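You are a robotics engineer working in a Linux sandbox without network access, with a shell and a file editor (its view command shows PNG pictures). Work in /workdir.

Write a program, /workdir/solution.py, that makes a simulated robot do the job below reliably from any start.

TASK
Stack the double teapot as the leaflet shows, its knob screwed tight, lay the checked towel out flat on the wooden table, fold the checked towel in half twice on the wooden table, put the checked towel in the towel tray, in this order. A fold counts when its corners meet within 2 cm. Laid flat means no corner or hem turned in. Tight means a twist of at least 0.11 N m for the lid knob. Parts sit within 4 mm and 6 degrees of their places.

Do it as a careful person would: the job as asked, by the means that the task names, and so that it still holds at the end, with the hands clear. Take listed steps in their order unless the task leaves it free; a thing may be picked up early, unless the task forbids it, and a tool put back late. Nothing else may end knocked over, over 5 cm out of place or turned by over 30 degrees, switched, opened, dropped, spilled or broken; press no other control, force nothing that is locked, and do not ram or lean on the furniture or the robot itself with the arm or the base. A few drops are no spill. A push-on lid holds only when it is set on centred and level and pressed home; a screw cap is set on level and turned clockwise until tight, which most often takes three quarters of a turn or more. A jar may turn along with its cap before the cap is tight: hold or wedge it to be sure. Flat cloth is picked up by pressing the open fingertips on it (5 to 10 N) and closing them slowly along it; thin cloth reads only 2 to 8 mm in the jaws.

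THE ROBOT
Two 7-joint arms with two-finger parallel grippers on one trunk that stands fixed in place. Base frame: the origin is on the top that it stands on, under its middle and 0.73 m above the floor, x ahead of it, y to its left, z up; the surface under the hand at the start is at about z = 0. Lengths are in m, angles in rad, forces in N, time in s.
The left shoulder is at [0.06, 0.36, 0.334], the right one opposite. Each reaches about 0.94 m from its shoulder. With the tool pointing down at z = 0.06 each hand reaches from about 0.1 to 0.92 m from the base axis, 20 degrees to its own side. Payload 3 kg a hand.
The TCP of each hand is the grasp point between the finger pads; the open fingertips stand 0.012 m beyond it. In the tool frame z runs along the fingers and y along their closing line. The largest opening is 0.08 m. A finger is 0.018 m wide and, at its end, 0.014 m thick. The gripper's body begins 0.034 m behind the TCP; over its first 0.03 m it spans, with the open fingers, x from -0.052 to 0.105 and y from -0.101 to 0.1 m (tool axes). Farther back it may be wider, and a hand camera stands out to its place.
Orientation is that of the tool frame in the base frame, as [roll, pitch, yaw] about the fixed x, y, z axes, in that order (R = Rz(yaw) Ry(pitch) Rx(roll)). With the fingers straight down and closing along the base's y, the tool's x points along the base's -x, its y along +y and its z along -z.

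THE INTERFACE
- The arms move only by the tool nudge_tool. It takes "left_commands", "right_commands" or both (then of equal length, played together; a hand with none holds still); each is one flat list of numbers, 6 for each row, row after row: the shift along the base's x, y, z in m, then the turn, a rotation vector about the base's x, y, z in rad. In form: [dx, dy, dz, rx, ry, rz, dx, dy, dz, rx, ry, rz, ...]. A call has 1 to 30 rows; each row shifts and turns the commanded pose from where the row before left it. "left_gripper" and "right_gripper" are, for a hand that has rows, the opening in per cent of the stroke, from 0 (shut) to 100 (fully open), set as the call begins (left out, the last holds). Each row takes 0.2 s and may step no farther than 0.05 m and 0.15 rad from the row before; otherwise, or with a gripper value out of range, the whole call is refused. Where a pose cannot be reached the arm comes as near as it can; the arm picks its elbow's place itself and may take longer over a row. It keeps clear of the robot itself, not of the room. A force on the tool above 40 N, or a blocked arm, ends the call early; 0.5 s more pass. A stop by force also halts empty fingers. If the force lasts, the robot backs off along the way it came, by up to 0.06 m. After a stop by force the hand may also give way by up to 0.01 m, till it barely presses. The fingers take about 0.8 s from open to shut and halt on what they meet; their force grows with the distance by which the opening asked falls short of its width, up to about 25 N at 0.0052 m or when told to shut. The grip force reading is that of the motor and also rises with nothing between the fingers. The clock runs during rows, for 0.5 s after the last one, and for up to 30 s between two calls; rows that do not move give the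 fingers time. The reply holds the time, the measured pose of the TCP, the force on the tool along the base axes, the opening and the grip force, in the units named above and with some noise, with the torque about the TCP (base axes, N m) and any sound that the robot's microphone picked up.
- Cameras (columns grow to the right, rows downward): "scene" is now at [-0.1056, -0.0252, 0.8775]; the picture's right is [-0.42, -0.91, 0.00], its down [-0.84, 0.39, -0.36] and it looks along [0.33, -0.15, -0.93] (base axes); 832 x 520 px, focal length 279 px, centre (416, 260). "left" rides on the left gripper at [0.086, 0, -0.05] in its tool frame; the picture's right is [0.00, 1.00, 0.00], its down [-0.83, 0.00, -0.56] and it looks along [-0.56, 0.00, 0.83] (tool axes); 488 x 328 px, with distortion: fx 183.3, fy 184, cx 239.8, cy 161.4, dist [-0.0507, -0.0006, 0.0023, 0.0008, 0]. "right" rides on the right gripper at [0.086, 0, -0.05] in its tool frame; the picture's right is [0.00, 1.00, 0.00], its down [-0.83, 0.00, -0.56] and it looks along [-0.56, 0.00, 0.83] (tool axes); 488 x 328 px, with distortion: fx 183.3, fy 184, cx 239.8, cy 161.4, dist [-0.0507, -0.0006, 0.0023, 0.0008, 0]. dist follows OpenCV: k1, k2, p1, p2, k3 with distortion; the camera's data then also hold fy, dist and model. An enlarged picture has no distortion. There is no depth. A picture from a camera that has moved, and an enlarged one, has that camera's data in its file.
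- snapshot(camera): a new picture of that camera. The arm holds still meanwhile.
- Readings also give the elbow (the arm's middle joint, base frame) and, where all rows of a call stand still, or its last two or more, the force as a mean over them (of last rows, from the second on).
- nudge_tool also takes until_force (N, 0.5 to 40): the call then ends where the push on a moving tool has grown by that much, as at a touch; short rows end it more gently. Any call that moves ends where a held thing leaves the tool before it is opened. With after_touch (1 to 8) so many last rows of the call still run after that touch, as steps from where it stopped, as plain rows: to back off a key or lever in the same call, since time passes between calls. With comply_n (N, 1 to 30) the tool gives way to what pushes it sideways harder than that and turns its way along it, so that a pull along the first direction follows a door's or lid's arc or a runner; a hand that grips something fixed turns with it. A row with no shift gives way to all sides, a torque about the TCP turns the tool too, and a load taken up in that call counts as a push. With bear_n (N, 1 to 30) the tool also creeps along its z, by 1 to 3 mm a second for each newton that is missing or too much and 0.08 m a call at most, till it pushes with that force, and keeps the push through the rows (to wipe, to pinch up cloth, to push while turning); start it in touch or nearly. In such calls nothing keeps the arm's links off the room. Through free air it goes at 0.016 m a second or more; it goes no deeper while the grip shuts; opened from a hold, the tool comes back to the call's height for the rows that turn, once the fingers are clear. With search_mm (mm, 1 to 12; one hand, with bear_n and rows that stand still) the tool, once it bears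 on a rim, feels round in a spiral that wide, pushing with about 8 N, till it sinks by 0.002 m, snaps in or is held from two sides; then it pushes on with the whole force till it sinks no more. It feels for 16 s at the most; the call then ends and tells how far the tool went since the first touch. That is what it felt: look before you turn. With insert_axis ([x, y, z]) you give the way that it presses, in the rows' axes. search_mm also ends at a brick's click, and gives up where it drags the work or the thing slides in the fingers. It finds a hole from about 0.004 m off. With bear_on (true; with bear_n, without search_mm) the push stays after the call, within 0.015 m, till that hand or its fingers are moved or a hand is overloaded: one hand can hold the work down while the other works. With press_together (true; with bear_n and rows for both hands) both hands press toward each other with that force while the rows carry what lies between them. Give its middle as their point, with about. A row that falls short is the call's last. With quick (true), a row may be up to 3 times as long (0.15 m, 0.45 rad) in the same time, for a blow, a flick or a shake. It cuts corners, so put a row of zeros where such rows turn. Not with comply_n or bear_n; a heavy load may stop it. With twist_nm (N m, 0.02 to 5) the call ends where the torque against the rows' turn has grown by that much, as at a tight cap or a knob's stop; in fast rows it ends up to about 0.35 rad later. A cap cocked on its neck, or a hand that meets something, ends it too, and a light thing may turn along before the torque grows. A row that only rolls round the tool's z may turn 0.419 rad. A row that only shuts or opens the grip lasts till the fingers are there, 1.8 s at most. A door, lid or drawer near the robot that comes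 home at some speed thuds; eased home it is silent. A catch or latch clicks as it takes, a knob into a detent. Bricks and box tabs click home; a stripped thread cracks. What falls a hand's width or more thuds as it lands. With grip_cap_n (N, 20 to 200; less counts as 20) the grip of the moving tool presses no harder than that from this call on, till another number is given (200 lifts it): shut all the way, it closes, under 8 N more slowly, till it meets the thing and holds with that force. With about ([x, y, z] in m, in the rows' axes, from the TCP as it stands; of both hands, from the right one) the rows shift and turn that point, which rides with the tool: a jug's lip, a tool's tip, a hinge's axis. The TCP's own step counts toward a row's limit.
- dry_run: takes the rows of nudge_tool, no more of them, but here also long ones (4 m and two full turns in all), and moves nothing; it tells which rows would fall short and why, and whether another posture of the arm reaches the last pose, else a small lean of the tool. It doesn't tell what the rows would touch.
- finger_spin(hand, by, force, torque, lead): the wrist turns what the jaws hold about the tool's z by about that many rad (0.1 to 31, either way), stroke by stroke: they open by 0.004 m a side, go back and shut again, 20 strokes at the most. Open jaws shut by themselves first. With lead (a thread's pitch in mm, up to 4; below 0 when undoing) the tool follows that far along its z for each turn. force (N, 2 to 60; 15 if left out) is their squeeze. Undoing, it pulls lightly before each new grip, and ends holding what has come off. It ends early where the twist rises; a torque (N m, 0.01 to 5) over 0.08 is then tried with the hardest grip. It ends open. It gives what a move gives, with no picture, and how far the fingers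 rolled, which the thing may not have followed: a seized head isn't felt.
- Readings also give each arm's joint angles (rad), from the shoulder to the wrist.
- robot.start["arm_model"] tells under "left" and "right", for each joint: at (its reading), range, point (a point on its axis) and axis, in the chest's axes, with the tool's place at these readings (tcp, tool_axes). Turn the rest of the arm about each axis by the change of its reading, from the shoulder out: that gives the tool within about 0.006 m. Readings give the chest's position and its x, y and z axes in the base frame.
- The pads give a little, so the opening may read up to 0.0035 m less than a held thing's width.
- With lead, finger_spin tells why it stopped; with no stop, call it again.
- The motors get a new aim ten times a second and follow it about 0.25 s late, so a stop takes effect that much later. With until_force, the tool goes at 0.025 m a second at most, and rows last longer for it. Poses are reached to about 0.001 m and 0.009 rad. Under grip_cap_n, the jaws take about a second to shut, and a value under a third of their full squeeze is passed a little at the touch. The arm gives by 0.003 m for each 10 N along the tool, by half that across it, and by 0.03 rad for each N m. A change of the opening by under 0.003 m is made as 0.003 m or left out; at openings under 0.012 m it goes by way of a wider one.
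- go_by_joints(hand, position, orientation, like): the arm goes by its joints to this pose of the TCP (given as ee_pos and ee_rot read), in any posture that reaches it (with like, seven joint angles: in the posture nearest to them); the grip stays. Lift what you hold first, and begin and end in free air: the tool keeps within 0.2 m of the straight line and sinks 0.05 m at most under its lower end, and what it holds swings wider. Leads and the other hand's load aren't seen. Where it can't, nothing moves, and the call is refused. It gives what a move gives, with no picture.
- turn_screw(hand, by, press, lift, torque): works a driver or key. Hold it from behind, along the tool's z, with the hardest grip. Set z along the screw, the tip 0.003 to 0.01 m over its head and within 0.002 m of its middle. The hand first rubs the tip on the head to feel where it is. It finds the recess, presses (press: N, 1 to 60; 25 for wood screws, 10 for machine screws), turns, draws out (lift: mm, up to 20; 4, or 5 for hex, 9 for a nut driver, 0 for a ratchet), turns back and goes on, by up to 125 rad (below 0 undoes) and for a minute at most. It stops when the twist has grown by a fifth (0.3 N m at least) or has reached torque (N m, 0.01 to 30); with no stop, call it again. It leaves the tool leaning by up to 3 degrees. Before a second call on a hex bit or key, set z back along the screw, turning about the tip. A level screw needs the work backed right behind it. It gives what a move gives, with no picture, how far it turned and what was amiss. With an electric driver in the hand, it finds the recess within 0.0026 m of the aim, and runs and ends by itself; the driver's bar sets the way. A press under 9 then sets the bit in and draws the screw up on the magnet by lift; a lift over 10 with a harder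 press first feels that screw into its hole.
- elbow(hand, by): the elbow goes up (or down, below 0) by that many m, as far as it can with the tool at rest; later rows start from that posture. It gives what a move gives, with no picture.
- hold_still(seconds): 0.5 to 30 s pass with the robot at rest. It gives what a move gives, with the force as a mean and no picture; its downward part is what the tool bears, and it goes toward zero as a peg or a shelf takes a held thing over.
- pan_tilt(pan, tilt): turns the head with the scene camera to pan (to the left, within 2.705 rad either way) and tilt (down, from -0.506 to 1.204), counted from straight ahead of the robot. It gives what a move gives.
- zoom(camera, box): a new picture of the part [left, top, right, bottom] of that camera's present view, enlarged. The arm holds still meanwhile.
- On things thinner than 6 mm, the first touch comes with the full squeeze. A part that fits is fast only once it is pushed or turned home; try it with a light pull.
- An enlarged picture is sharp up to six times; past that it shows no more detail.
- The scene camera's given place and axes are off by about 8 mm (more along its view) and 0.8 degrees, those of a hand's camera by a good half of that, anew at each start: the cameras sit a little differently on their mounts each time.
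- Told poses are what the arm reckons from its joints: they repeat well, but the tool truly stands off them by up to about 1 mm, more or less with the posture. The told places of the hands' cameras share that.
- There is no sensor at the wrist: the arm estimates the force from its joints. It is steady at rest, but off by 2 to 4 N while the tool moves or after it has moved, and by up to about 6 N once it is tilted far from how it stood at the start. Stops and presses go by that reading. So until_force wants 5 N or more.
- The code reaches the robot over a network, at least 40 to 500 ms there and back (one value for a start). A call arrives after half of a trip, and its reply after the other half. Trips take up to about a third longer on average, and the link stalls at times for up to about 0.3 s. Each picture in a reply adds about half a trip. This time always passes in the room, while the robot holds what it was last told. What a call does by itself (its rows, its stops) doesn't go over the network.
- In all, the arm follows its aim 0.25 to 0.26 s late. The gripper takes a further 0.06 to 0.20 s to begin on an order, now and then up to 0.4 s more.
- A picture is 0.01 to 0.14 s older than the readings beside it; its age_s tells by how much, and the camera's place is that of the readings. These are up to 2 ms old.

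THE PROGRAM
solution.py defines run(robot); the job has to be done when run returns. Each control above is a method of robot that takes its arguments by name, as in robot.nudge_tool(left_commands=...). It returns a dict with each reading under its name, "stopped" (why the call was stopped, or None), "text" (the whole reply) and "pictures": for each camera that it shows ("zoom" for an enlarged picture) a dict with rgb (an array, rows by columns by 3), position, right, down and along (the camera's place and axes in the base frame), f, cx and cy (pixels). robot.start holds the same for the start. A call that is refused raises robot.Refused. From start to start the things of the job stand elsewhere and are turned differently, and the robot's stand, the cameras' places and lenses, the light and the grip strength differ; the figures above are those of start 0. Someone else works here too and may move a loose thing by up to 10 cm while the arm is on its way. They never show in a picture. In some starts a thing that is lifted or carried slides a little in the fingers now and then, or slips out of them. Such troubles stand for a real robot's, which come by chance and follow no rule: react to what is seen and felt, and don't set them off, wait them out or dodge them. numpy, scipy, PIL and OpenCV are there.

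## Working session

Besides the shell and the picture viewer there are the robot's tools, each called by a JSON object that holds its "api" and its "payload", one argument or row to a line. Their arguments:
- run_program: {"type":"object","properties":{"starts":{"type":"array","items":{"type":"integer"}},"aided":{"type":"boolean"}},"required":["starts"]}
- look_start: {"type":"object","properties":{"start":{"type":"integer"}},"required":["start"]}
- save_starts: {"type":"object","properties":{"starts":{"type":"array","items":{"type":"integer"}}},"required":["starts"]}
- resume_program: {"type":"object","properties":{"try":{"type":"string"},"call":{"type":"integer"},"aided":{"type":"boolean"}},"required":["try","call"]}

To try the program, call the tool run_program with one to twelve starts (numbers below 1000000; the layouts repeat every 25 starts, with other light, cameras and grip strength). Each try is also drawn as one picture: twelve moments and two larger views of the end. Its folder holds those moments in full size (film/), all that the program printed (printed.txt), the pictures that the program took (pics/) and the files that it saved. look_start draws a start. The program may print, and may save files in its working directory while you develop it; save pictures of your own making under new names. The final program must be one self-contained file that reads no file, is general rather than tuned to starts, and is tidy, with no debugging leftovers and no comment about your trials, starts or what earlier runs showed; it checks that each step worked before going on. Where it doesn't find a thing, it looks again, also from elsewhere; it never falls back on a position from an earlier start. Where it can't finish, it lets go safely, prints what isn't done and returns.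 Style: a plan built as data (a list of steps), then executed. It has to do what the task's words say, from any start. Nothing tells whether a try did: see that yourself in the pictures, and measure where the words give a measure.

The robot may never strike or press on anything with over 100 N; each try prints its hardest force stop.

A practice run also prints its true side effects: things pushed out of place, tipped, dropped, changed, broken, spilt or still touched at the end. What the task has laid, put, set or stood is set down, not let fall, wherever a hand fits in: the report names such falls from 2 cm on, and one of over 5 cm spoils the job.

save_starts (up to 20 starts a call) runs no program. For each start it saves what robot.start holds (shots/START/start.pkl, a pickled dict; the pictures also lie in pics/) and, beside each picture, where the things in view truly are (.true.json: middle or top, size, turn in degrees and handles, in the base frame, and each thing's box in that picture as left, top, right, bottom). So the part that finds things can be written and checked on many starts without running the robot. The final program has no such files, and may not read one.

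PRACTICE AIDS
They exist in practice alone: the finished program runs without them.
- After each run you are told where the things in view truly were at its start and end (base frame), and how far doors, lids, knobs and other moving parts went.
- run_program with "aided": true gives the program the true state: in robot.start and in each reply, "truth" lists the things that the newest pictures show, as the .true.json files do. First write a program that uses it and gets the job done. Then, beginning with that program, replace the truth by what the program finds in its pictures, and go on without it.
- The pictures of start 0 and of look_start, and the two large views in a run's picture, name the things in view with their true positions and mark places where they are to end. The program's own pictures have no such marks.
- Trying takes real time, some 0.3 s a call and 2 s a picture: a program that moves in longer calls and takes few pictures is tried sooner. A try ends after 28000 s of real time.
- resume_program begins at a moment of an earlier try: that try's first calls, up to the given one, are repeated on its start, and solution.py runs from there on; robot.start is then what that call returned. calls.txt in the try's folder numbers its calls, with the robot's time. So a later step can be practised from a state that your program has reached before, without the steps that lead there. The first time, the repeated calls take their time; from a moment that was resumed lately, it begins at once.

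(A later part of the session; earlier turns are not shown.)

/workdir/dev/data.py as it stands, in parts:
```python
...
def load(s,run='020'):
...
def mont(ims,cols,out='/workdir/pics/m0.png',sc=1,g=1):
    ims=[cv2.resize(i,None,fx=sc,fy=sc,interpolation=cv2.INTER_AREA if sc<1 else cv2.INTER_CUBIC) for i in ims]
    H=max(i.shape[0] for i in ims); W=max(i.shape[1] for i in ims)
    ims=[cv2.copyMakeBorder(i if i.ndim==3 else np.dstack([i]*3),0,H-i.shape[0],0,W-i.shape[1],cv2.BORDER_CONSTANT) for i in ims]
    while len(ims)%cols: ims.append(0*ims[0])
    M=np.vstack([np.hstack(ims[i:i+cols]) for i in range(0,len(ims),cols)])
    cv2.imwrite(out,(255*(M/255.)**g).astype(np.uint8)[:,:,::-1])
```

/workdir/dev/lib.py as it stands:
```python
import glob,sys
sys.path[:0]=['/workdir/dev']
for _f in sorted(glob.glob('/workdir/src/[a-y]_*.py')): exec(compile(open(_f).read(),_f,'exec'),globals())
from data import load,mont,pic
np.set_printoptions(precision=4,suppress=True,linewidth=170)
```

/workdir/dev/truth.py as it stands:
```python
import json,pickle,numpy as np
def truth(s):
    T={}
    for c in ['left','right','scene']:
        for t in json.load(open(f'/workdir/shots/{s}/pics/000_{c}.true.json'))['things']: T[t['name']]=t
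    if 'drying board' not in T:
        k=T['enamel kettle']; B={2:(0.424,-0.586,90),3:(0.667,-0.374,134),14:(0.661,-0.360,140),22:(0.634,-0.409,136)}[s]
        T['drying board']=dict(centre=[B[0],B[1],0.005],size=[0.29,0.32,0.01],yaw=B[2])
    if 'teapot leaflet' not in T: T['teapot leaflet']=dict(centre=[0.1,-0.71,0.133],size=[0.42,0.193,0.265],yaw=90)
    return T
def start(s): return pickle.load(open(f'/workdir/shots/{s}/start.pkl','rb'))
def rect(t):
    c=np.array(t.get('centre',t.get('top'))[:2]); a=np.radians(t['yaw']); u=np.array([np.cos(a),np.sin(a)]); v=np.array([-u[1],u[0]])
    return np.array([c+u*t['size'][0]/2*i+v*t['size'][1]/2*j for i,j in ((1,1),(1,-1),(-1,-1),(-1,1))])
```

```bash
cd /workdir && cat src/j_teapot.py src/z_plan.py dev/x_dbg.py dev/mock.py
```

```text
# ---------------------------------------------------------------- the teapot

SCREW_STROKE, ROLL_START = 5.2, -3.3
GIVE = 0.00046
STUD_FOOT = 0.217


def seat_of(kind, things):
    """The pose that a part is to have in the stack."""
    base = HANDLING[kind].base
    mouth = carry(things[base], UP * base.height)
    return Pose(mouth + UP * (HANDLING[kind].rise - base.height), turned(bearing(things[KETTLE].R[:, 0])))


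def settings(scene, kind):
    seat = seat_of(kind, scene.things)
    return [seat] if kind.limbs else spun(seat)


def finished_stack(scene):
    """The things as they will stand when all is stacked."""
    things = dict(scene.things)
    for kind in HANDLING:
        things[kind] = things[kind] if kind in scene.stacked else seat_of(kind, things)
    return things


def clear_the_way(scene):
    """Moves the parts that the growing stack would put out of the arm's reach."""
    stack = finished_stack(scene)
    for index, kind in list(enumerate(HANDLING))[1:]:
        things = dict(scene.things)
        things.update({earlier: stack[earlier] for earlier in list(HANDLING)[:index]})

        def blocked():
            return choose_grasp(scene, kind, scene.things[kind], things) is None

        if kind not in scene.things or tilt_of(scene.things[kind]) > rad(35) or blocked():
            for _ in range(4):
                locate(scene, kind)
                if not blocked():
                    break
                set_aside(scene, kind, things)


def fetch(scene, kind):
    """Takes a part in such a way that it can be put in its place."""
    for _ in range(3):
        pose, points = locate(scene, kind), scene.obstacles(without=scene.stacked + [kind])
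        goals = settings(scene, kind)[::3]
        tool = choose_grasp(scene, kind, pose, scene.things, onward=lambda load: choose_setting(scene, load, goals, points)[0])
        if tool is not None:
            return pick(scene, kind, tool)
        set_aside(scene, kind, scene.things)
    raise Trouble("no way to take the " + kind.name)


def find_stack_again(scene):
    """Looks from higher up for the stack, which is not where it was."""
    arm, top = scene.right, scene.stacked[-1]
    pose = scene.things[top]
    scene.travel(arm, within_reach(arm, Pose(carry(pose, UP * (top.height + 0.2)) - 0.09 * arm.pose.R[:, 0], arm.pose.R)))
    view = look(arm, ball(carry(pose, top.centre), 0.17))
    if arm.load is not None:
        hide_thing([view], arm.load.kind, compose(arm.pose, arm.load.pose))
    score, found = fit(top, [scan(top.edges, pose, [view], 0.004, 0.12, 0)[1]], [view], 0.005, 0, FLAT)
    if score < 0.25:
        raise Trouble("the %s is not in view" % top.name)
    for kind in scene.stacked:
        scene.things[kind] = shifted(scene.things[kind], found.p - pose.p)
    if top.limbs:
        scene.things[top] = with_limbs(top, found, [view])[1]


def line_up(scene, kind):
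    """Brings the held part over its place, measuring both in one picture; gives the tool's pose with the part seated."""
    arm, base = scene.right, HANDLING[kind].base
    for attempt in range(3):
        cost, tool = choose_setting(scene, arm.load, settings(scene, kind), scene.obstacles(without=scene.stacked))
        if np.isinf(cost):
            raise Trouble("the %s cannot be brought to its place as it is held" % kind.name)
        hover = UP * (base.height - HANDLING[kind].rise + 0.012)
        scene.travel(arm, shifted(tool, hover - 1.1 * kind.radius * unit(at_height(tool.R[:, 0], 0))))
        if not holds(arm):
            raise Trouble("the %s has left the fingers" % kind.name)
        held = compose(arm.pose, arm.load.pose)
        view = look(arm, np.vstack([carry(held, 1.15 * kind.hulls[0]), carry(scene.things[base], base.edges[1][1] * [1.2, 1.2, 1])]))
        seen_in_hand(scene, view)
        score, found = fit(base, [scene.things[base]], [view], 0.005, 0, FLAT)
        if score > SURE:
            scene.things[base] = found
            held, seat = compose(arm.pose, arm.load.pose), seat_of(kind, scene.things)
            R = seat.R if kind.limbs else swing(held.R[:, 2], UP) @ held.R
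            tool = compose(Pose(seat.p, R), inverse(arm.load.pose))
            arm.go(shifted(tool, hover), speed=0.1)
            arm.go(shifted(tool, hover - UP * 0.006))
            return tool
        find_stack_again(scene)
    raise Trouble("the %s is not clearly seen" % base.name)


def stack(scene, kind):
    """Puts a part in its place in the stack and checks that it sits there."""
    arm = scene.right
    if not holds(arm):
        fetch(scene, kind)
    for _ in range(3):
        seated = line_up(scene, kind)
        if feel_way(arm, seated, 0.005):
            break
        arm.go(shifted(arm.pose, UP * 0.025), speed=0.1)
    else:
        raise Trouble("the %s does not go into its place" % kind.name)
    release(scene)
    if not inspect(scene, kind, scene.things[kind]):
        raise Trouble("the %s is not on the stack" % kind.name)
    pose, seat = scene.things[kind], seat_of(kind, scene.things)
    off = carry(pose, kind.centre) - carry(seat, kind.centre)
    askew = norm(rotvec(pose.R @ seat.R.T)) if kind.limbs else tilt_of(pose)
    if norm(off[:2]) > 0.0035 or abs(off[2]) > 0.0035 or askew > rad(5 if kind.radius > 0.02 else 9):
        raise Trouble("the %s does not sit right" % kind.name)
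    scene.stacked.append(kind)


def screw_knob(scene):
    """Screws the knob down while pressing on it, which keeps the lid from turning along, and tries whether it is tight."""
    arm = scene.right
    stud = at_height(carry(scene.things[KNOB], KNOB.centre) + carry(scene.things[LID], UP * LID.height), 0) / 2 + UP * STUD_FOOT

    def stroke(height, press, angle, **options):
        back = arm.reading("joint angles")[6] - (ROLL_START if angle > 2 else min(0.0, arm.reading("joint angles")[6]))
        arm.set_gap(0.038)
        arm.go(Pose(stud + UP * height, tool_rot(tool_yaw(arm.pose.R))))
        arm.nudge(0 * UP, int(back / 0.4) + 1, back)
        if abs(arm.set_gap(0) - HANDLING[KNOB].width) > 0.004:
            raise Trouble("the knob is not between the fingers")
        arm.nudge(-UP * GIVE * press, 2 + (press > 12), rest=int(press > 12))
        tight = arm.nudge(-UP * 0.0001 * angle, int(angle / (0.38 if angle > 2 else 0.12)) + 1, -angle, **options)
        arm.go(Pose(stud + UP * height, arm.pose.R), speed=0.02)
        return tight

    scene.travel(arm, Pose(stud + UP * 0.045, tool_rot(tool_yaw(arm.pose.R))), gap=0.038)
    for strokes in (5, 2, 2):
        for _ in range(strokes):
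            stroke(0.019, 10, SCREW_STROKE)
        stroke(0.0135, 26, 1.2)
        if stroke(0.0135, 22, 0.5, twist_nm=0.13):
            break
    else:
        raise Trouble("the knob does not get tight")
    arm.set_gap(0.045)
    arm.go(shifted(arm.pose, UP * 0.05), speed=0.1)


# ---------------------------------------------------------------- the plan

Step = namedtuple("Step", "name action arguments tries")
PLAN = [
    Step("find the things", survey, (), 3),
    Step("move parts that would be hard to reach", clear_the_way, (), 4),
    Step("set the teapot on the kettle", stack, (TEAPOT,), 5),
    Step("put the strainer in the teapot", stack, (STRAINER,), 5),
    Step("put the lid on the strainer", stack, (LID,), 5),
    Step("put the collar on the stud", stack, (COLLAR,), 5),
    Step("put the knob on the stud", stack, (KNOB,), 5),
    Step("screw the knob tight", screw_knob, (), 2),
]


def back_off(scene):
    """Draws the hands up from whatever went wrong; empty fingers open first."""
    for arm in (scene.right, scene.left):
        if arm.pose.p[2] < 0.3:
            if not holds(arm):
                arm.set_gap(min(arm.gap + 0.015, STROKE))
            arm.go(within_reach(arm, shifted(arm.pose, -0.04 * arm.pose.R[:, 2])), speed=0.1)


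def let_go(scene):
    """Sets down what is still held."""
    if holds(scene.right):
        kind = scene.right.load.kind
        set_down(scene, [goal for place in free_places(scene, kind, scene.things) for goal in spun(place)])


def succeeds(scene, name, action, *arguments):
    try:
        action(scene, *arguments)
    except (Trouble, scene.rig.robot.Refused) as trouble:
        print("%s: %s" % (name, trouble))
        return False
    return True


def carry_out(scene, step):
    for _ in range(step.tries):
        if succeeds(scene, step.name, step.action, *step.arguments):
            return True
        succeeds(scene, "back off", back_off)
    return False


def run(robot):
    scene = Scene(robot)
    for index, step in enumerate(PLAN):
        if not carry_out(scene, step):
            succeeds(scene, "let go", let_go)
            print("Not done: " + "; ".join(later.name for later in PLAN[index:]))
            return
    print("The job is done.")


# ---- development tracing
import time as _time, traceback as _tb
np.set_printoptions(precision=4, suppress=True, linewidth=170)
_LOG = open('log.txt', 'w'); _S = []; _TR = {}
_NAMES = dict(kettle='enamel kettle', teapot='enamel teapot', strainer='tea strainer', lid='teapot lid', knob='lid knob', collar='knob collar')
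def log(*a):
    print('%.0f' % float(_S[0].rig.state['t']) if _S else '', *a, file=_LOG, flush=True)
def _mm(v): return '(' + ' '.join('%.1f' % (1000 * x) for x in v) + ')'
def _err(kind, pose):
    t = _TR.get(_NAMES[kind.name])
    if not t: return ''
    d = carry(pose, kind.centre) - t['centre']
    if kind.limbs: d += heading(rad(t['yaw'])) * (0.003 if kind is TEAPOT else 0.0017)
    return 'err' + _mm(d) + ' tilt %.0f/%s' % (np.degrees(tilt_of(pose)), t['tilt'])
_Scene_init = Scene.__init__
def _init(self, robot):
    if 'arm_model' not in robot.start:
        robot.start['arm_model'] = {'left': {'point': [[0.06, 0.36, 0]]}, 'right': {'point': [[0.06, -0.36, 0]]}}; robot.start['chest position'] = [0, 0, 0.334]
    _Scene_init(self, robot); _S.append(self)
Scene.__init__ = _init
_call = Rig.call; _N = [0, 0]
def _traced_call(self, control, **kw):
    r = _call(self, control, **kw); _N[0] += 1; _N[1] += control == 'zoom'
    for t in r.get('truth') or []: _TR[t['name']] = t
    extra = [x for x in r['text'].split('\n') if 'heard' in x or 'short' in x or 'reach' in x]
    if (r['stopped'] and 'as was asked' not in r['stopped']) or extra: log('   call', _N[0], str(r['stopped'])[:150], extra, r.get('right_ee_pos'), r.get('right_wrist_force'))
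    return r
Rig.call = _traced_call
def _wrap(name, show):
    f = globals()[name]
    def g(*a, **k):
        t0 = _time.process_time(); r = f(*a, **k); m = show(r, *a, **k)
        if m: log(name, m, '[c%d p%d %.1fs]' % (_N[0], _N[1], _time.process_time() - t0))
        return r
    globals()[name] = g
_wrap('fit', lambda r, kind, poses, views, span, rise=1, *a, **k: None if span == 0.015 or span == 0.016 else '%s %.2f %s %s' % (kind.name, r[0], _mm(r[1].p), _err(kind, r[1])))
_wrap('calibrate', lambda r, s: _mm(s.right.mount))
_wrap('detect', lambda r, kind, *a: kind.name + str([(round(float(q), 2), p.p[:2].round(3).tolist()) for q, p in r]))
_wrap('choose_grasp', lambda r, s, kind, pose, things, leans=0, *a, **k: None if leans == (0,) else kind.name + (' None' if r is None else ' lean %.0f tilt %.0f roll %.0f' % (np.degrees(angle_between(-r.R[:, 2], pose.R[:, 2])), np.degrees(angle_between(r.R[:, 2], -UP)), np.degrees(s.right.roll(r)))))
_wrap('pick', lambda r, s, kind, tool: 'gap %.4f' % s.right.gap)
_wrap('feel_way', lambda r, arm, g, *a, **k: '%s dz %.1f' % (r, 1000 * (arm.pose.p[2] - g.p[2])))
_wrap('set_down', lambda r, s, g: _mm(s.right.pose.p))
_wrap('seen_in_hand', lambda r, s, v: _err(s.right.load.kind, compose(s.right.pose, s.right.load.pose)))
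_succeeds = succeeds
def succeeds(scene, name, action, *a):
    log('==', name, '[c%d]' % _N[0])
    def traced(*a):
        try: action(*a)
        except Trouble as t: log('TROUBLE', t); raise
    return _succeeds(scene, name, traced, *a)
"""Planner test without vision or physics: python dev/mock.py [layouts]"""
import sys; sys.path.insert(0,'/workdir/dev')
import lib; from lib import *
from truth import truth,start
G=lib.__dict__; exec(open('/workdir/src/z_plan.py').read(),G)
N={KETTLE:'enamel kettle',TEAPOT:'enamel teapot',STRAINER:'tea strainer',LID:'teapot lid',KNOB:'lid knob',COLLAR:'knob collar'}
class Bot:
    class Refused(Exception): pass
    def __init__(s,st): s.start={k:v for k,v in st.items() if k!='pictures'}; s.st=dict(s.start); s.rows=0; s.out=0
    def nudge_tool(s,**a):
        for h in('left','right'):
            if h+'_commands' not in a: continue
            p=np.array(s.st[h+'_ee_pos']); R=Rotation.from_euler('xyz',s.st[h+'_ee_rot']).as_matrix(); arm=getattr(s.scene,h)
            for r in np.reshape(a[h+'_commands'],(-1,6)):
                assert norm(r[:3])<=0.05 and (norm(r[3:])<=0.15 or norm(r[3:5])<1e-9 and abs(r[5])<=0.419),r
                p=p+r[:3]; R=turn(r[3:])@R; s.rows+=1; s.out=max(s.out,arm.joints(Pose(p,R))[2]-0.712)
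            s.st[h+'_ee_pos']=p; s.st[h+'_ee_rot']=Rotation.from_matrix(R).as_euler('xyz')
            if h+'_gripper' in a:
                g=a[h+'_gripper']*0.0008
                if g==0:
                    k=min(s.scene.things,key=lambda k:norm(carry(s.scene.things[k],UP*(HANDLING[k].touch if k in HANDLING else 9))-p)); g=HANDLING[k].width
                s.st[h+'_finger_gap']=g
        return dict(s.st,stopped=None,text='')
def build(n,rng,jitter=0):
    T=truth(n); b=Bot(start(n)); sc=b.scene=Scene(b); sy=rad(T['wooden table']['yaw']-90)
    tb=Table.__new__(Table); tb.facing=sy; tb.out,tb.along=heading(sy),heading(sy-np.pi/2); c=np.array(T['wooden table']['top']); tb.edge=c@tb.out+0.395
    tb.top=(abs((GRID-c)@tb.out)<0.395)&(abs((GRID-c)@tb.along)<0.69); sc.table=tb
    sc.board=Pose(at_height(T['drying board']['centre'],0),turned(rad(T['drying board']['yaw']-90)))
    t=T['teapot leaflet']; R=turned(rad(t['yaw']-90)); sc.leaflet=Pose(at_height(t['centre'],0)+R@[0.0965,0,0],R)
    t=T['towel tray']; sc.tray=Pose(at_height(t.get('top',t.get('centre')),0),turned(rad(t['yaw'])))
    for k,m in N.items():
        t=T[m]; c=np.array(t['centre']); l=carry(inverse(sc.board),c); e=abs(l[:2])-BOARD_HALF
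        d=np.r_[np.maximum(e,0)*np.sign(l[:2]),0] if (e>0).all() else np.eye(3)[e.argmax()]*np.sign(l[e.argmax()]); d=sc.board.R@unit(d)
        if t['tilt']>60: d=heading(rng.uniform(0,7))
        R=swing(UP,np.cos(rad(t['tilt']))*UP+np.sin(rad(t['tilt']))*d)@turned(rad(t['yaw'])); p=c-R@k.centre; p[2]=t['foot_top_z'][0]-(k.solid@R[2]).min()
        sc.things[k]=Pose(p,R)
    pts=sc.obstacles(); tb.bare=tb.top&(cKDTree(pts[:,:2]).query(GRID[...,:2])[0]>0.015)&(norm(GRID-T['checked towel']['centre'])>0.17)
    return b,sc
def m_inspect(scene,kind,pose): close_views(scene,kind,pose); scene.things[kind]=pose; return True
G.update(look=lambda *a:None,inspect=m_inspect,fit=lambda k,p,*a,**kw:(1,p[0]),seen_in_hand=lambda *a:None,quality=lambda *a:1,feel_way=lambda arm,g,*a,**k:arm.go(g) or True)
_pick=G['pick']; notes=[]
def m_pick(sc,k,tool):
    notes.append('%s%.0f/%.0f'%(k.name[:2],np.degrees(angle_between(-tool.R[:,2],sc.things[k].R[:,2])),np.degrees(angle_between(tool.R[:,2],-UP)))); _pick(sc,k,tool)
G['pick']=m_pick
if __name__=='__main__':
    import time
    for i,n in enumerate([int(a) for a in sys.argv[1:]] or range(25)):
        b,sc=build(n,np.random.default_rng(i)); notes.clear(); t0=time.time()
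        sc.rig.follow({sc.right:[overhead(sc,sc.things[KETTLE].p,0.25)]}); b.out=0
        try:
            for step in G['PLAN'][1:7]: step.action(sc,*step.arguments)
        except Trouble as t: notes.append('TROUBLE '+str(t))
        print(n,*notes,'rows',b.rows,'out %.3f'%b.out,'%.0fs'%(time.time()-t0))
```

```bash
cd /workdir && cat dev/base.py dev/truth.py dev/data.py dev/draw.py dev/mont.py; ls runs; cat tab.txt | head -40
```

```text
import numpy as np, cv2, pickle
from scipy.spatial.transform import Rotation as Rot
np.set_printoptions(precision=4, suppress=True, linewidth=160)

def down(yaw):
    """tool straight down, tool x (camera side) pointing along yaw"""
    c, s = np.cos(yaw), np.sin(yaw)
    return np.array([[c, s, 0], [s, -c, 0], [0, 0, -1.0]])

class Bot:
    def __init__(s, robot):
        s.r = robot; s.last = robot.start; s.truth = {}
        s.note(robot.start)
    def note(s, rep):
        if 'left_ee_pos' in rep: s.last = rep
        for t in rep.get('truth', []) or []:
            s.truth[t['name']] = t
        return rep
    def pos(s, h): return np.array(s.last[h + '_ee_pos'])
    def rot(s, h): return Rot.from_euler('xyz', s.last[h + '_ee_rot']).as_matrix()
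    def rows(s, h, p, R, step=0.045, turn=0.14):
        d = np.array(p) - s.pos(h)
        w = Rot.from_matrix(R @ s.rot(h).T).as_rotvec() if R is not None else np.zeros(3)
        n = int(max(1, np.ceil(np.linalg.norm(d) / step), np.ceil(np.linalg.norm(w) / turn)))
        return [list(d / n) + list(w / n)] * n
    def play(s, h, rows, grip=None, **kw):
        for i in range(0, len(rows), 30):
            a = {h + '_commands': [float(x) for r in rows[i:i + 30] for x in r]}
            if grip is not None: a[h + '_gripper'] = grip
            rep = s.note(s.r.nudge_tool(**a, **kw))
            if rep['stopped']: print('STOP', rep['stopped']); break
        return rep
    def move(s, h, p, R=None, grip=None, step=0.045, turn=0.14, **kw):
        return s.play(h, s.rows(h, p, R, step, turn), grip, **kw)
    def snap(s, cam): return s.note(s.r.snapshot(camera=cam))
    def zoom(s, cam, box): return s.note(s.r.zoom(camera=cam, box=[int(b) for b in box]))

def project(P, X):
    d = np.atleast_2d(X) - np.array(P['position'])
    z = d @ np.array(P['along']); x = d @ np.array(P['right']) / z; y = d @ np.array(P['down']) / z
    if 'dist' in P:
        k1, k2, p1, p2, _ = P['dist']; r2 = x*x + y*y; g = 1 + k1*r2 + k2*r2*r2
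        x, y = x*g + 2*p1*x*y + p2*(r2 + 2*x*x), y*g + p1*(r2 + 2*y*y) + 2*p2*x*y
    return np.stack([P['f']*x + P['cx'], P.get('fy', P['f'])*y + P['cy']], 1)
CAM_P = np.array([0.086, 0, -0.05]); CAM_R = np.array([[0, 1, 0], [-0.8275, 0, -0.5615], [-0.5615, 0, 0.8275]])
def handcam(b, h):
    R = b.rot(h); A = CAM_R @ R.T
    return dict(position=b.pos(h) + R @ CAM_P, right=A[0], down=A[1], along=A[2], f=183.3, fy=184, cx=239.8, cy=161.4, dist=[-0.0507, -0.0006, 0.0023, 0.0008, 0])
def zoom_at(b, h, X, rad):
    P = handcam(b, h) if h != 'scene' else b.r.start['pictures']['scene']
    u, v = project(P, X)[0]; d = (np.array(X) - P['position']) @ P['along']
    r = max(P['f'] * rad / d, 27); W, H = (488, 328) if h != 'scene' else (832, 520)
    box = [max(0, u - r*1.488), max(0, v - r), min(W, u + r*1.488), min(H, v + r)]
    return b.zoom(h, box)
def tilted(yaw, t):
    R = down(yaw); return R @ Rot.from_rotvec([0, -t, 0]).as_matrix()
def st(b,h,tag):
    l=b.last; print(tag, l['t'], l[h+'_ee_pos'], l[h+'_ee_rot'], 'F',l[h+'_wrist_force'], 'T',l[h+'_torque'], 'gap',l[h+'_finger_gap'], l[h+'_finger_force'], l['stopped'], [x for x in l['text'].split('\n') if not x.startswith(('left_','right_','left j','right j','chest','head','t:'))])
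def still(b,h,n=2,grip=None,**kw): return b.play(h,[[0]*6]*n,grip,**kw)
def exact(b,h,p,R=None,**kw):
    b.move(h,p,R,**kw); b.move(h,p,R)
def move2(b, tl, tr, step=0.03, turn=0.14, gl=None, gr=None, **kw):
    """tl,tr = (p,R)"""
    n = max(len(b.rows('left',*tl,step,turn)), len(b.rows('right',*tr,step,turn)))
    rows={}
    for h,(p,R) in (('left',tl),('right',tr)):
        d=np.array(p)-b.pos(h); w=Rot.from_matrix(R@b.rot(h).T).as_rotvec() if R is not None else np.zeros(3)
        rows[h]=[list(d/n)+list(w/n)]*n
    return play2(b,rows['left'],rows['right'],gl,gr,**kw)
def play2(b,L,R,gl=None,gr=None,**kw):
    for i in range(0,len(L),30):
        a=dict(left_commands=[float(x) for r in L[i:i+30] for x in r],right_commands=[float(x) for r in R[i:i+30] for x in r])
        if gl is not None: a['left_gripper']=gl
        if gr is not None: a['right_gripper']=gr
        rep=b.note(b.r.nudge_tool(**a,**kw))
        if rep['stopped']: print('STOP',rep['stopped']); break
    return rep
def path2(b,PL,PR,**kw):
    L=np.diff(np.vstack([b.pos('left'),PL]),axis=0); R=np.diff(np.vstack([b.pos('right'),PR]),axis=0)
    return play2(b,[list(x)+[0,0,0] for x in L],[list(x)+[0,0,0] for x in R],**kw)
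def unit(v): v=np.array(v,float); return v/np.linalg.norm(v)
def towel(b,tag,rad=0.2,at=None):
    t=b.truth['checked towel']; zoom_at(b,'scene',t['centre'] if at is None else at,rad); t=b.truth['checked towel']; print(tag,{k:v for k,v in t.items() if k not in('name','box')})
    return np.array(t['own_corners'])

_L={0: [0.5923, 0.0338, 0.3231], 1: [0.6083, -0.0785, 0.3212], 2: [0.4851, -0.0084, 0.3271], 3: [0.6003, -0.0188, 0.306], 4: [0.6047, 0.0371, 0.3303], 5: [0.4834, -0.0389, 0.3798], 6: [0.6394, 0.0254, 0.3905], 7: [0.5347, 0.0123, 0.3251], 8: [0.5367, -0.0232, 0.3087], 9: [0.5669, 0.0525, 0.3565], 10: [0.557, -0.0549, 0.3454], 11: [0.5328, 0.0478, 0.3874], 12: [0.5755, 0.0202, 0.2984], 13: [0.6123, 0.01, 0.343], 14: [0.4835, -0.0402, 0.3624], 15: [0.6558, 0.0258, 0.3743], 16: [0.6169, -0.0519, 0.2944], 17: [0.5571, -0.0508, 0.3551], 18: [0.5583, -0.0457, 0.3456], 19: [0.5971, -0.0014, 0.3179], 20: [0.5279, -0.0221, 0.2838], 21: [0.4845, 0.0264, 0.3851], 22: [0.5513, -0.0948, 0.3177], 23: [0.4846, 0.0174, 0.3115], 24: [0.5566, -0.0557, 0.3205]}
def which(robot): return min(_L,key=lambda s:np.linalg.norm(np.array(_L[s])-robot.start['left_ee_pos']))
up=np.array([0,0,1.])
def rotz(v,a): return Rot.from_rotvec([0,0,a]).apply(v)
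def brief(b,h):
    l=b.last; return f"{h[0]} z{l[h+'_ee_pos'][2]:.4f} F{l[h+'_wrist_force'][2]:.1f} gap{l[h+'_finger_gap']:.4f} g{l[h+'_finger_force']:.0f}"
def tw(b,tag,at,rad=0.22):
    zoom_at(b,'scene',at,rad); t=b.truth['checked towel']; print(tag,t['own_corners'],t['lies_open'],t['top_z']); return np.array(t['own_corners'])
def pinch(b,h,op):
    b.play(h,[[0,0,-0.003,0,0,0]]*8,until_force=5); m=brief(b,h)
    b.play(h,[[0,0,-0.0015,0,0,0]]+[[0]*6]*2); m+=' | '+brief(b,h)
    for k in range(3):
        r=still(b,h,1,0); m+=' | '+brief(b,h)
        if not r['stopped']: break
    print(m)
_play=Bot.play
def quiet(s,h,rows,grip=None,**kw):
    for i in range(0,len(rows),30):
        a={h+'_commands':[float(x) for r in rows[i:i+30] for x in r]}
        if grip is not None: a[h+'_gripper']=grip
        rep=s.note(s.r.nudge_tool(**a,**kw))
        if rep['stopped']:
            if 'as was asked' not in rep['stopped']: print('STOP',rep['stopped'][:70])
            break
    return rep
Bot.play=quiet
import json,pickle,numpy as np
def truth(s):
    T={}
    for c in ['left','right','scene']:
        for t in json.load(open(f'/workdir/shots/{s}/pics/000_{c}.true.json'))['things']: T[t['name']]=t
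    if 'drying board' not in T:
        k=T['enamel kettle']; B={2:(0.424,-0.586,90),3:(0.667,-0.374,134),14:(0.661,-0.360,140),22:(0.634,-0.409,136)}[s]
        T['drying board']=dict(centre=[B[0],B[1],0.005],size=[0.29,0.32,0.01],yaw=B[2])
    if 'teapot leaflet' not in T: T['teapot leaflet']=dict(centre=[0.1,-0.71,0.133],size=[0.42,0.193,0.265],yaw=90)
    return T
def start(s): return pickle.load(open(f'/workdir/shots/{s}/start.pkl','rb'))
def rect(t):
    c=np.array(t.get('centre',t.get('top'))[:2]); a=np.radians(t['yaw']); u=np.array([np.cos(a),np.sin(a)]); v=np.array([-u[1],u[0]])
    return np.array([c+u*t['size'][0]/2*i+v*t['size'][1]/2*j for i,j in ((1,1),(1,-1),(-1,-1),(-1,1))])
import json,glob,cv2,numpy as np,sys
sys.path[:0]=['/workdir','/workdir/dev']
from truth import truth
def pic(f):
    P=json.load(open(f[:-4]+'.json')); P['rgb']=cv2.imread(f)[:,:,::-1].copy(); return P
def load(s,run='020'):
    fs=sorted(glob.glob(f'/workdir/runs/{run}_start{s}/pics/*_zoom.png')); P=[pic(f) for f in fs]
    D=dict(wide=P[0],tiles=P[1:5],all=P[5],towel=P[-2],tray=P[-1]); rest=P[6:-2]
    if len(rest)==17: D['leaflet']=rest[0]; rest=rest[1:]
    assert len(rest)==16,len(rest)
    D['cal']=rest[:6]
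    for i,n in enumerate(('teapot','strainer','lid','knob','collar')): D[n]=rest[6+2*i:8+2*i]
    T=truth(s%25); D['T']={k:T[v] for k,v in dict(kettle='enamel kettle',teapot='enamel teapot',strainer='tea strainer',lid='teapot lid',knob='lid knob',collar='knob collar',board='drying board',tray='towel tray',table='wooden table',towel='checked towel',leaflet='teapot leaflet').items() if v in T}
    return D
def mont(ims,cols,out='/workdir/pics/m0.png',sc=1,g=1):
    ims=[cv2.resize(i,None,fx=sc,fy=sc,interpolation=cv2.INTER_AREA if sc<1 else cv2.INTER_CUBIC) for i in ims]
    H=max(i.shape[0] for i in ims); W=max(i.shape[1] for i in ims)
    ims=[cv2.copyMakeBorder(i if i.ndim==3 else np.dstack([i]*3),0,H-i.shape[0],0,W-i.shape[1],cv2.BORDER_CONSTANT) for i in ims]
    while len(ims)%cols: ims.append(0*ims[0])
    M=np.vstack([np.hstack(ims[i:i+cols]) for i in range(0,len(ims),cols)])
    cv2.imwrite(out,(255*(M/255.)**g).astype(np.uint8)[:,:,::-1])
from lib import *
import pickle,time
M=pickle.load(open('/workdir/dev/mounts.pkl','rb'))
KINDS=dict(kettle=KETTLE,teapot=TEAPOT,lid=LID,strainer=STRAINER,collar=COLLAR,knob=KNOB)
def bright(v): return (255*(np.clip(v.rgb,0,255)/255)**0.6).astype(np.uint8)
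def dots(im,px,col=(0,255,0),r=14):
    for q in np.clip(px,-99,2000): cv2.circle(im,tuple((q*16).round().astype(int)),r,col,-1,cv2.LINE_AA,4)
    return im
def overlay(v,kind,pose,im=None,col=(0,255,0)):
    im=bright(v) if im is None else im
    return dots(im,v.project(carry(pose,contour(kind.edges,pose,v)[0])),col)
def err(kind,pose,t):
    P=carry(pose,kind.solid if kind.name not in('kettle','teapot') else kind.edges[2][1]); 
    c=carry(pose,kind.centre); d=c-np.array(t['centre'])
    if kind.limbs: d+=heading(rad(t['yaw']))*(0.003 if kind is TEAPOT else 0.0017)
    return d*1000
import sys,cv2,numpy as np,glob,os
# usage: mont.py out cols scale files...
out,cols,sc=sys.argv[1],int(sys.argv[2]),float(sys.argv[3]); fs=sys.argv[4:]
ims=[]
for f in fs:
    im=cv2.imread(f); im=cv2.resize(im,(int(488*sc),int(328*sc)),interpolation=cv2.INTER_CUBIC if sc*488>im.shape[1] else cv2.INTER_AREA)
    g=os.environ.get('G')
    if g: im=(255*(im/255.)**float(g)).astype(np.uint8)
    cv2.putText(im,os.path.basename(f)[:-4],(3,14),0,0.45,(0,255,0),1); ims.append(im)
while len(ims)%cols: ims.append(np.zeros_like(ims[0]))
cv2.imwrite(out,np.vstack([np.hstack(ims[i:i+cols]) for i in range(0,len(ims),cols)]))
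002_start1
004_start0
005_start0
006_start0
007_start9
008_start9
009_start9
010_start9
011_start9
012_start5
012_start7
012_start8
012_start9
013_start4
013_start5
013_start8
013_start9
014_start0
015_start0
016_start0
017_start0
018_start0
019_start0
020_start25
020_start26
020_start27
020_start28
020_start29
020_start30
020_start31
020_start32
020_start33
020_start34
020_start35
020_start36
021_start0
022_start0
023_start0
024_start25
025_start25
026_start25
027_start25
028_start25
029_start27
029_start28
029_start29
029_start32
029_start33
029_start43
--- 0 [0.5923, 0.0338, 0.3231] [0.333, -0.4055, 0.3163] [-0.435, 1.197] [-0.106 -0.025  0.877] 278.8 183.3
   checked towel [0.356, -0.076, 0.01] [[0.54, -0.034, 0.001], [0.321, 0.109, 0.019], [0.355, -0.083, 0.014], [0.387, -0.279, 0.002]] 0.59 0.033
   drying board [0.622, -0.339, 0.005] [0.29, 0.32, 0.01] 135.0 0
   enamel kettle [0.559, -0.315, 0.06] [0.238, 0.142, 0.1] 45.0 0
   enamel teapot [0.643, -0.446, 0.05] [0.178, 0.106, 0.079] 45.0 0
   knob collar [0.612, -0.112, 0.004] [0.029, 0.028, 0.008] 166.0 0
   lid knob [0.751, -0.333, 0.02] [0.025, 0.025, 0.02] -158.0 0
   tea strainer [0.757, -0.478, 0.028] [0.059, 0.059, 0.055] 127.0 0
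   teapot leaflet [0.471, -0.629, 0.133] [0.42, 0.193, 0.265] 139.0 0
   teapot lid [0.852, -0.378, 0.02] [0.059, 0.059, 0.039] 0.0 0
   towel tray [0.182, 0.142, 0.004] [0.199, 0.264] 123.0 
   wooden table [0.265, -0.251, 0.0] [1.38, 0.79] 135.0 
--- 1 [0.6083, -0.0785, 0.3212] [0.4306, -0.5163, 0.294] [-0.522, 1.211] [-0.109 -0.029  0.877] 311.2 183.3
   checked towel [0.381, -0.181, 0.01] [[0.566, -0.15, 0.001], [0.346, 0.016, 0.001], [0.379, -0.189, 0.013], [0.4, -0.386, 0.002]] 0.6 0.034
   drying board [0.658, -0.375, 0.005] [0.29, 0.32, 0.01] 135.0 0
   enamel kettle [0.594, -0.351, 0.06] [0.238, 0.142, 0.1] 45.0 0
   enamel teapot [0.713, -0.506, 0.05] [0.178, 0.106, 0.079] -25.0 0
   knob collar [0.882, -0.442, 0.004] [0.029, 0.028, 0.008] 75.0 0
   lid knob [0.779, -0.221, 0.01] [0.025, 0.025, 0.02] 25.0 0
   tea strainer [0.798, -0.398, 0.038] [0.059, 0.059, 0.055] -105.0 0
   teapot leaflet [0.485, -0.632, 0.133] [0.42, 0.193, 0.265] 126.0 0
   teapot lid [0.673, -0.174, 0.03] [0.059, 0.059, 0.039] -22.0 0
   towel tray [0.246, 0.097, 0.004] [0.199, 0.264] 139.0 
   wooden table [0.301, -0.286, 0.0] [1.38, 0.79] 135.0 
--- 2 [0.4851, -0.0084, 0.3271] [0.1924, -0.7585, 0.3748] [-0.089, 1.143] [-0.096 -0.006  0.881] 387.1 183.3
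   checked towel [0.437, -0.214, 0.01] [[0.56, -0.356, 0.001], [0.588, -0.083, 0.001], [0.429, -0.217, 0.013], [0.272, -0.336, 0.002]] 0.59 0.033
   enamel kettle [0.396, -0.524, 0.06] [0.238, 0.142, 0.1] 0.0 0
   enamel teapot [0.364, -0.676, 0.05] [0.178, 0.106, 0.079] 0.0 0
   knob collar [0.569, -0.51, 0.014] [0.029, 0.028, 0.008] -161.0 0
   lid knob [0.58, -0.424, 0.01] [0.025, 0.025, 0.02] 43.0 0
   tea strainer [0.519, -0.755, 0.032] [0.059, 0.059, 0.055] 6.0 14
   teapot leaflet [0.09, -0.705, 0.133] [0.42, 0.193, 0.265] 93.0 0
   teapot lid [0.598, -0.668, 0.026] [0.059, 0.059, 0.039] 81.0 19
   towel tray [0.352, 0.113, 0.015] [0.205, 0.27, 0.03] 65.0 0
   wooden table [0.21, -0.265, 0.0] [1.38, 0.79] 90.0 
--- 3 [0.6003, -0.0188, 0.306] [0.3925, -0.4148, 0.3711] [-0.426, 1.197] [-0.105 -0.025  0.877] 289.7 183.3
   checked towel [0.377, -0.12, 0.01] [[0.563, -0.093, 0.001], [0.346, 0.078, 0.001], [0.375, -0.127, 0.012], [0.392, -0.325, 0.002]] 0.6 0.034
   enamel kettle [0.605, -0.349, 0.06] [0.238, 0.142, 0.1] 44.0 0
   enamel teapot [0.751, -0.553, 0.04] [0.178, 0.106, 0.079] -140.0 1
   knob collar [0.852, -0.325, 0.011] [0.029, 0.028, 0.008] -171.0 32
```

View /workdir/start0/pics/000_scene.png

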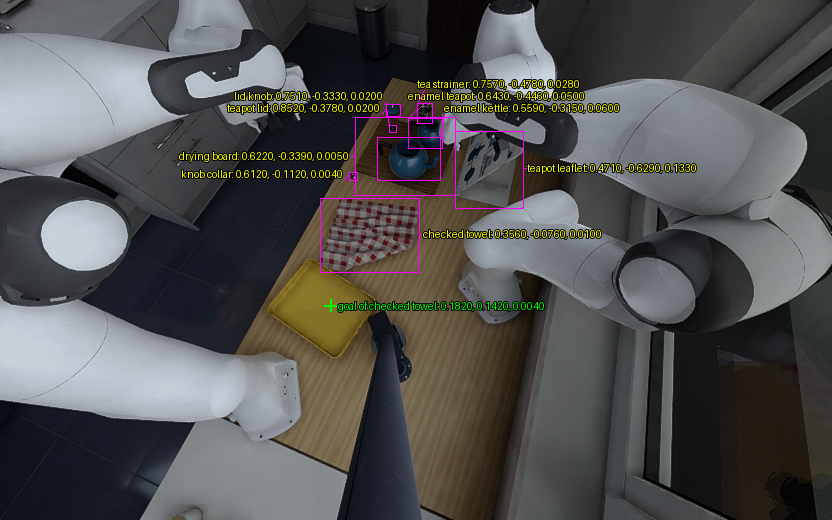

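```bash
cd /workdir && ls runs/013_start9 runs/013_start9/pics; cat runs/013_start9/printed.txt; cat runs/013_start5/printed.txt; ls runs/013_start9/*.py 2>/dev/null; python - <<'E'
import sys; sys.path.insert(0,'dev')
from data import *
mont([load(s)['towel']['rgb'] for s in range(25,31)],3,g=0.7)
E
```

```text
runs/013_start9:
calls.txt
film
film.png
pics
printed.txt
solution.py

runs/013_start9/pics:
000_left.json
000_left.png
000_right.json
000_right.png
000_scene.json
000_scene.png
017_zoom.json
017_zoom.png
022_zoom.json
022_zoom.png
027_zoom.json
027_zoom.png
040_zoom.json
040_zoom.png
041_left.json
041_left.png
042_right.json
042_right.png
047_zoom.json
047_zoom.png
STOP stopped in row 1 (left hand): the force on the tool passed its limit a
l z0.0143 F2.3 gap0.0479 g0 | l z0.0142 F3.9 gap0.0479 g0 | l z0.0142 F4.3 gap0.0028 g13 | l z0.0144 F0.5 gap0.0028 g12
r z0.0144 F1.6 gap0.0479 g0 | r z0.0141 F4.8 gap0.0479 g0 | r z0.0140 F7.2 gap0.0025 g24
l z0.0604 F-2.8 gap0.0028 g13 r z0.0584 F-0.2 gap0.0025 g25
l z0.3598 F-0.9 gap0.0028 g12 r z0.3603 F0.2 gap0.0025 g25
hang [[0.4, -0.247, 0.336], [0.191, -0.04, 0.333], [0.175, 0.001, 0.106], [0.431, -0.262, 0.101]] 0.2 0.36
laid [[0.566, -0.072, 0.0], [0.377, 0.146, 0.001], [0.19, 0.009, 0.001], [0.437, -0.247, 0.003]] 0.71 0.039
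flat [[0.56, -0.091, 0.001], [0.393, 0.159, 0.001], [0.19, 0.009, 0.001], [0.437, -0.247, 0.003]] 0.72 0.039
[np.float64(0.199), np.float64(0.301), np.float64(0.252), np.float64(0.356)]
l z0.0147 F-0.3 gap0.0482 g0 | l z0.0143 F3.9 gap0.0482 g0 | l z0.0143 F5.1 gap0.0025 g33
r z0.0164 F2.8 gap0.0479 g0 | r z0.0161 F5.4 gap0.0479 g0 | r z0.0170 F9.8 gap0.0101 g31
STOP stopped in row 20 (right hand): the force on the tool passed its limit at 53 N (the readings are from after the stop); the commanded pose is now the measured one
l z0.0423 F-0.6 gap0.0025 g33 r z0.0419 F2.5 gap0.0042 g33
over [[0.451, -0.242, 0.011], [0.218, 0.005, 0.015], [0.183, 0.032, 0.001], [0.453, -0.231, 0.01]] 0.35 0.051
fold1 [[0.454, -0.233, 0.011], [0.21, -0.01, 0.006], [0.183, 0.032, 0.001], [0.453, -0.231, 0.01]] 0.37 0.041
err [(np.float64(0.04879036790187178), np.float64(-0.010606601717798207)), (np.float64(0.0021213203435596446), np.float64(-0.0007071067811865477))]
155.68939590454102
l z0.0138 F3.1 gap0.0480 g1 | l z0.0143 F2.4 gap0.0480 g0 | l z0.0140 F2.3 gap0.0025 g23
r z0.0134 F2.7 gap0.0480 g0 | r z0.0132 F6.1 gap0.0480 g0 | r z0.0132 F6.4 gap0.0028 g8
l z0.0597 F0.5 gap0.0025 g23 r z0.0586 F3.2 gap0.0027 g7
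l z0.3607 F0.5 gap0.0025 g23 r z0.3603 F1.1 gap0.0027 g8
hang [[0.402, -0.265, 0.337], [0.228, -0.08, 0.328], [0.133, -0.052, 0.13], [0.411, -0.316, 0.102]] 0.2 0.367
laid [[0.587, -0.087, 0.001], [0.408, 0.111, 0.001], [0.172, -0.004, 0.001], [0.44, -0.293, 0.002]] 0.86 0.025
flat [[0.626, -0.079, 0.002], [0.411, 0.119, 0.001], [0.172, -0.004, 0.001], [0.44, -0.293, 0.002]] 0.89 0.024
[np.float64(0.284), np.float64(0.292), np.float64(0.269), np.float64(0.394)]
l z0.0139 F0.9 gap0.0385 g0 | l z0.0135 F4.7 gap0.0477 g0 | l z0.0136 F4.0 gap0.0027 g23
r z0.0138 F2.3 gap0.0385 g0 | r z0.0134 F7.1 gap0.0479 g0 | r z0.0134 F6.0 gap0.0029 g2
STOP stopped in row 20 (right hand): the force on the tool passed its limit at 40 N (the readings are from after the stop); the commanded pose is now the measured one
l z0.0521 F0.7 gap0.0027 g23 r z0.0506 F0.7 gap0.0000 g18
over [[0.465, -0.222, 0.014], [0.205, -0.003, 0.025], [0.154, -0.022, 0.001], [0.451, -0.273, 0.002]] 0.37 0.063
fold1 [[0.465, -0.222, 0.014], [0.195, 0.001, 0.005], [0.154, -0.022, 0.001], [0.451, -0.273, 0.002]] 0.37 0.04
err [(np.float64(0.012727922061357859), np.float64(0.04525483399593905)), (np.float64(-0.026162950903902266), np.float64(0.04596194077712561))]
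182.49047660827637
runs/013_start9/solution.py
```

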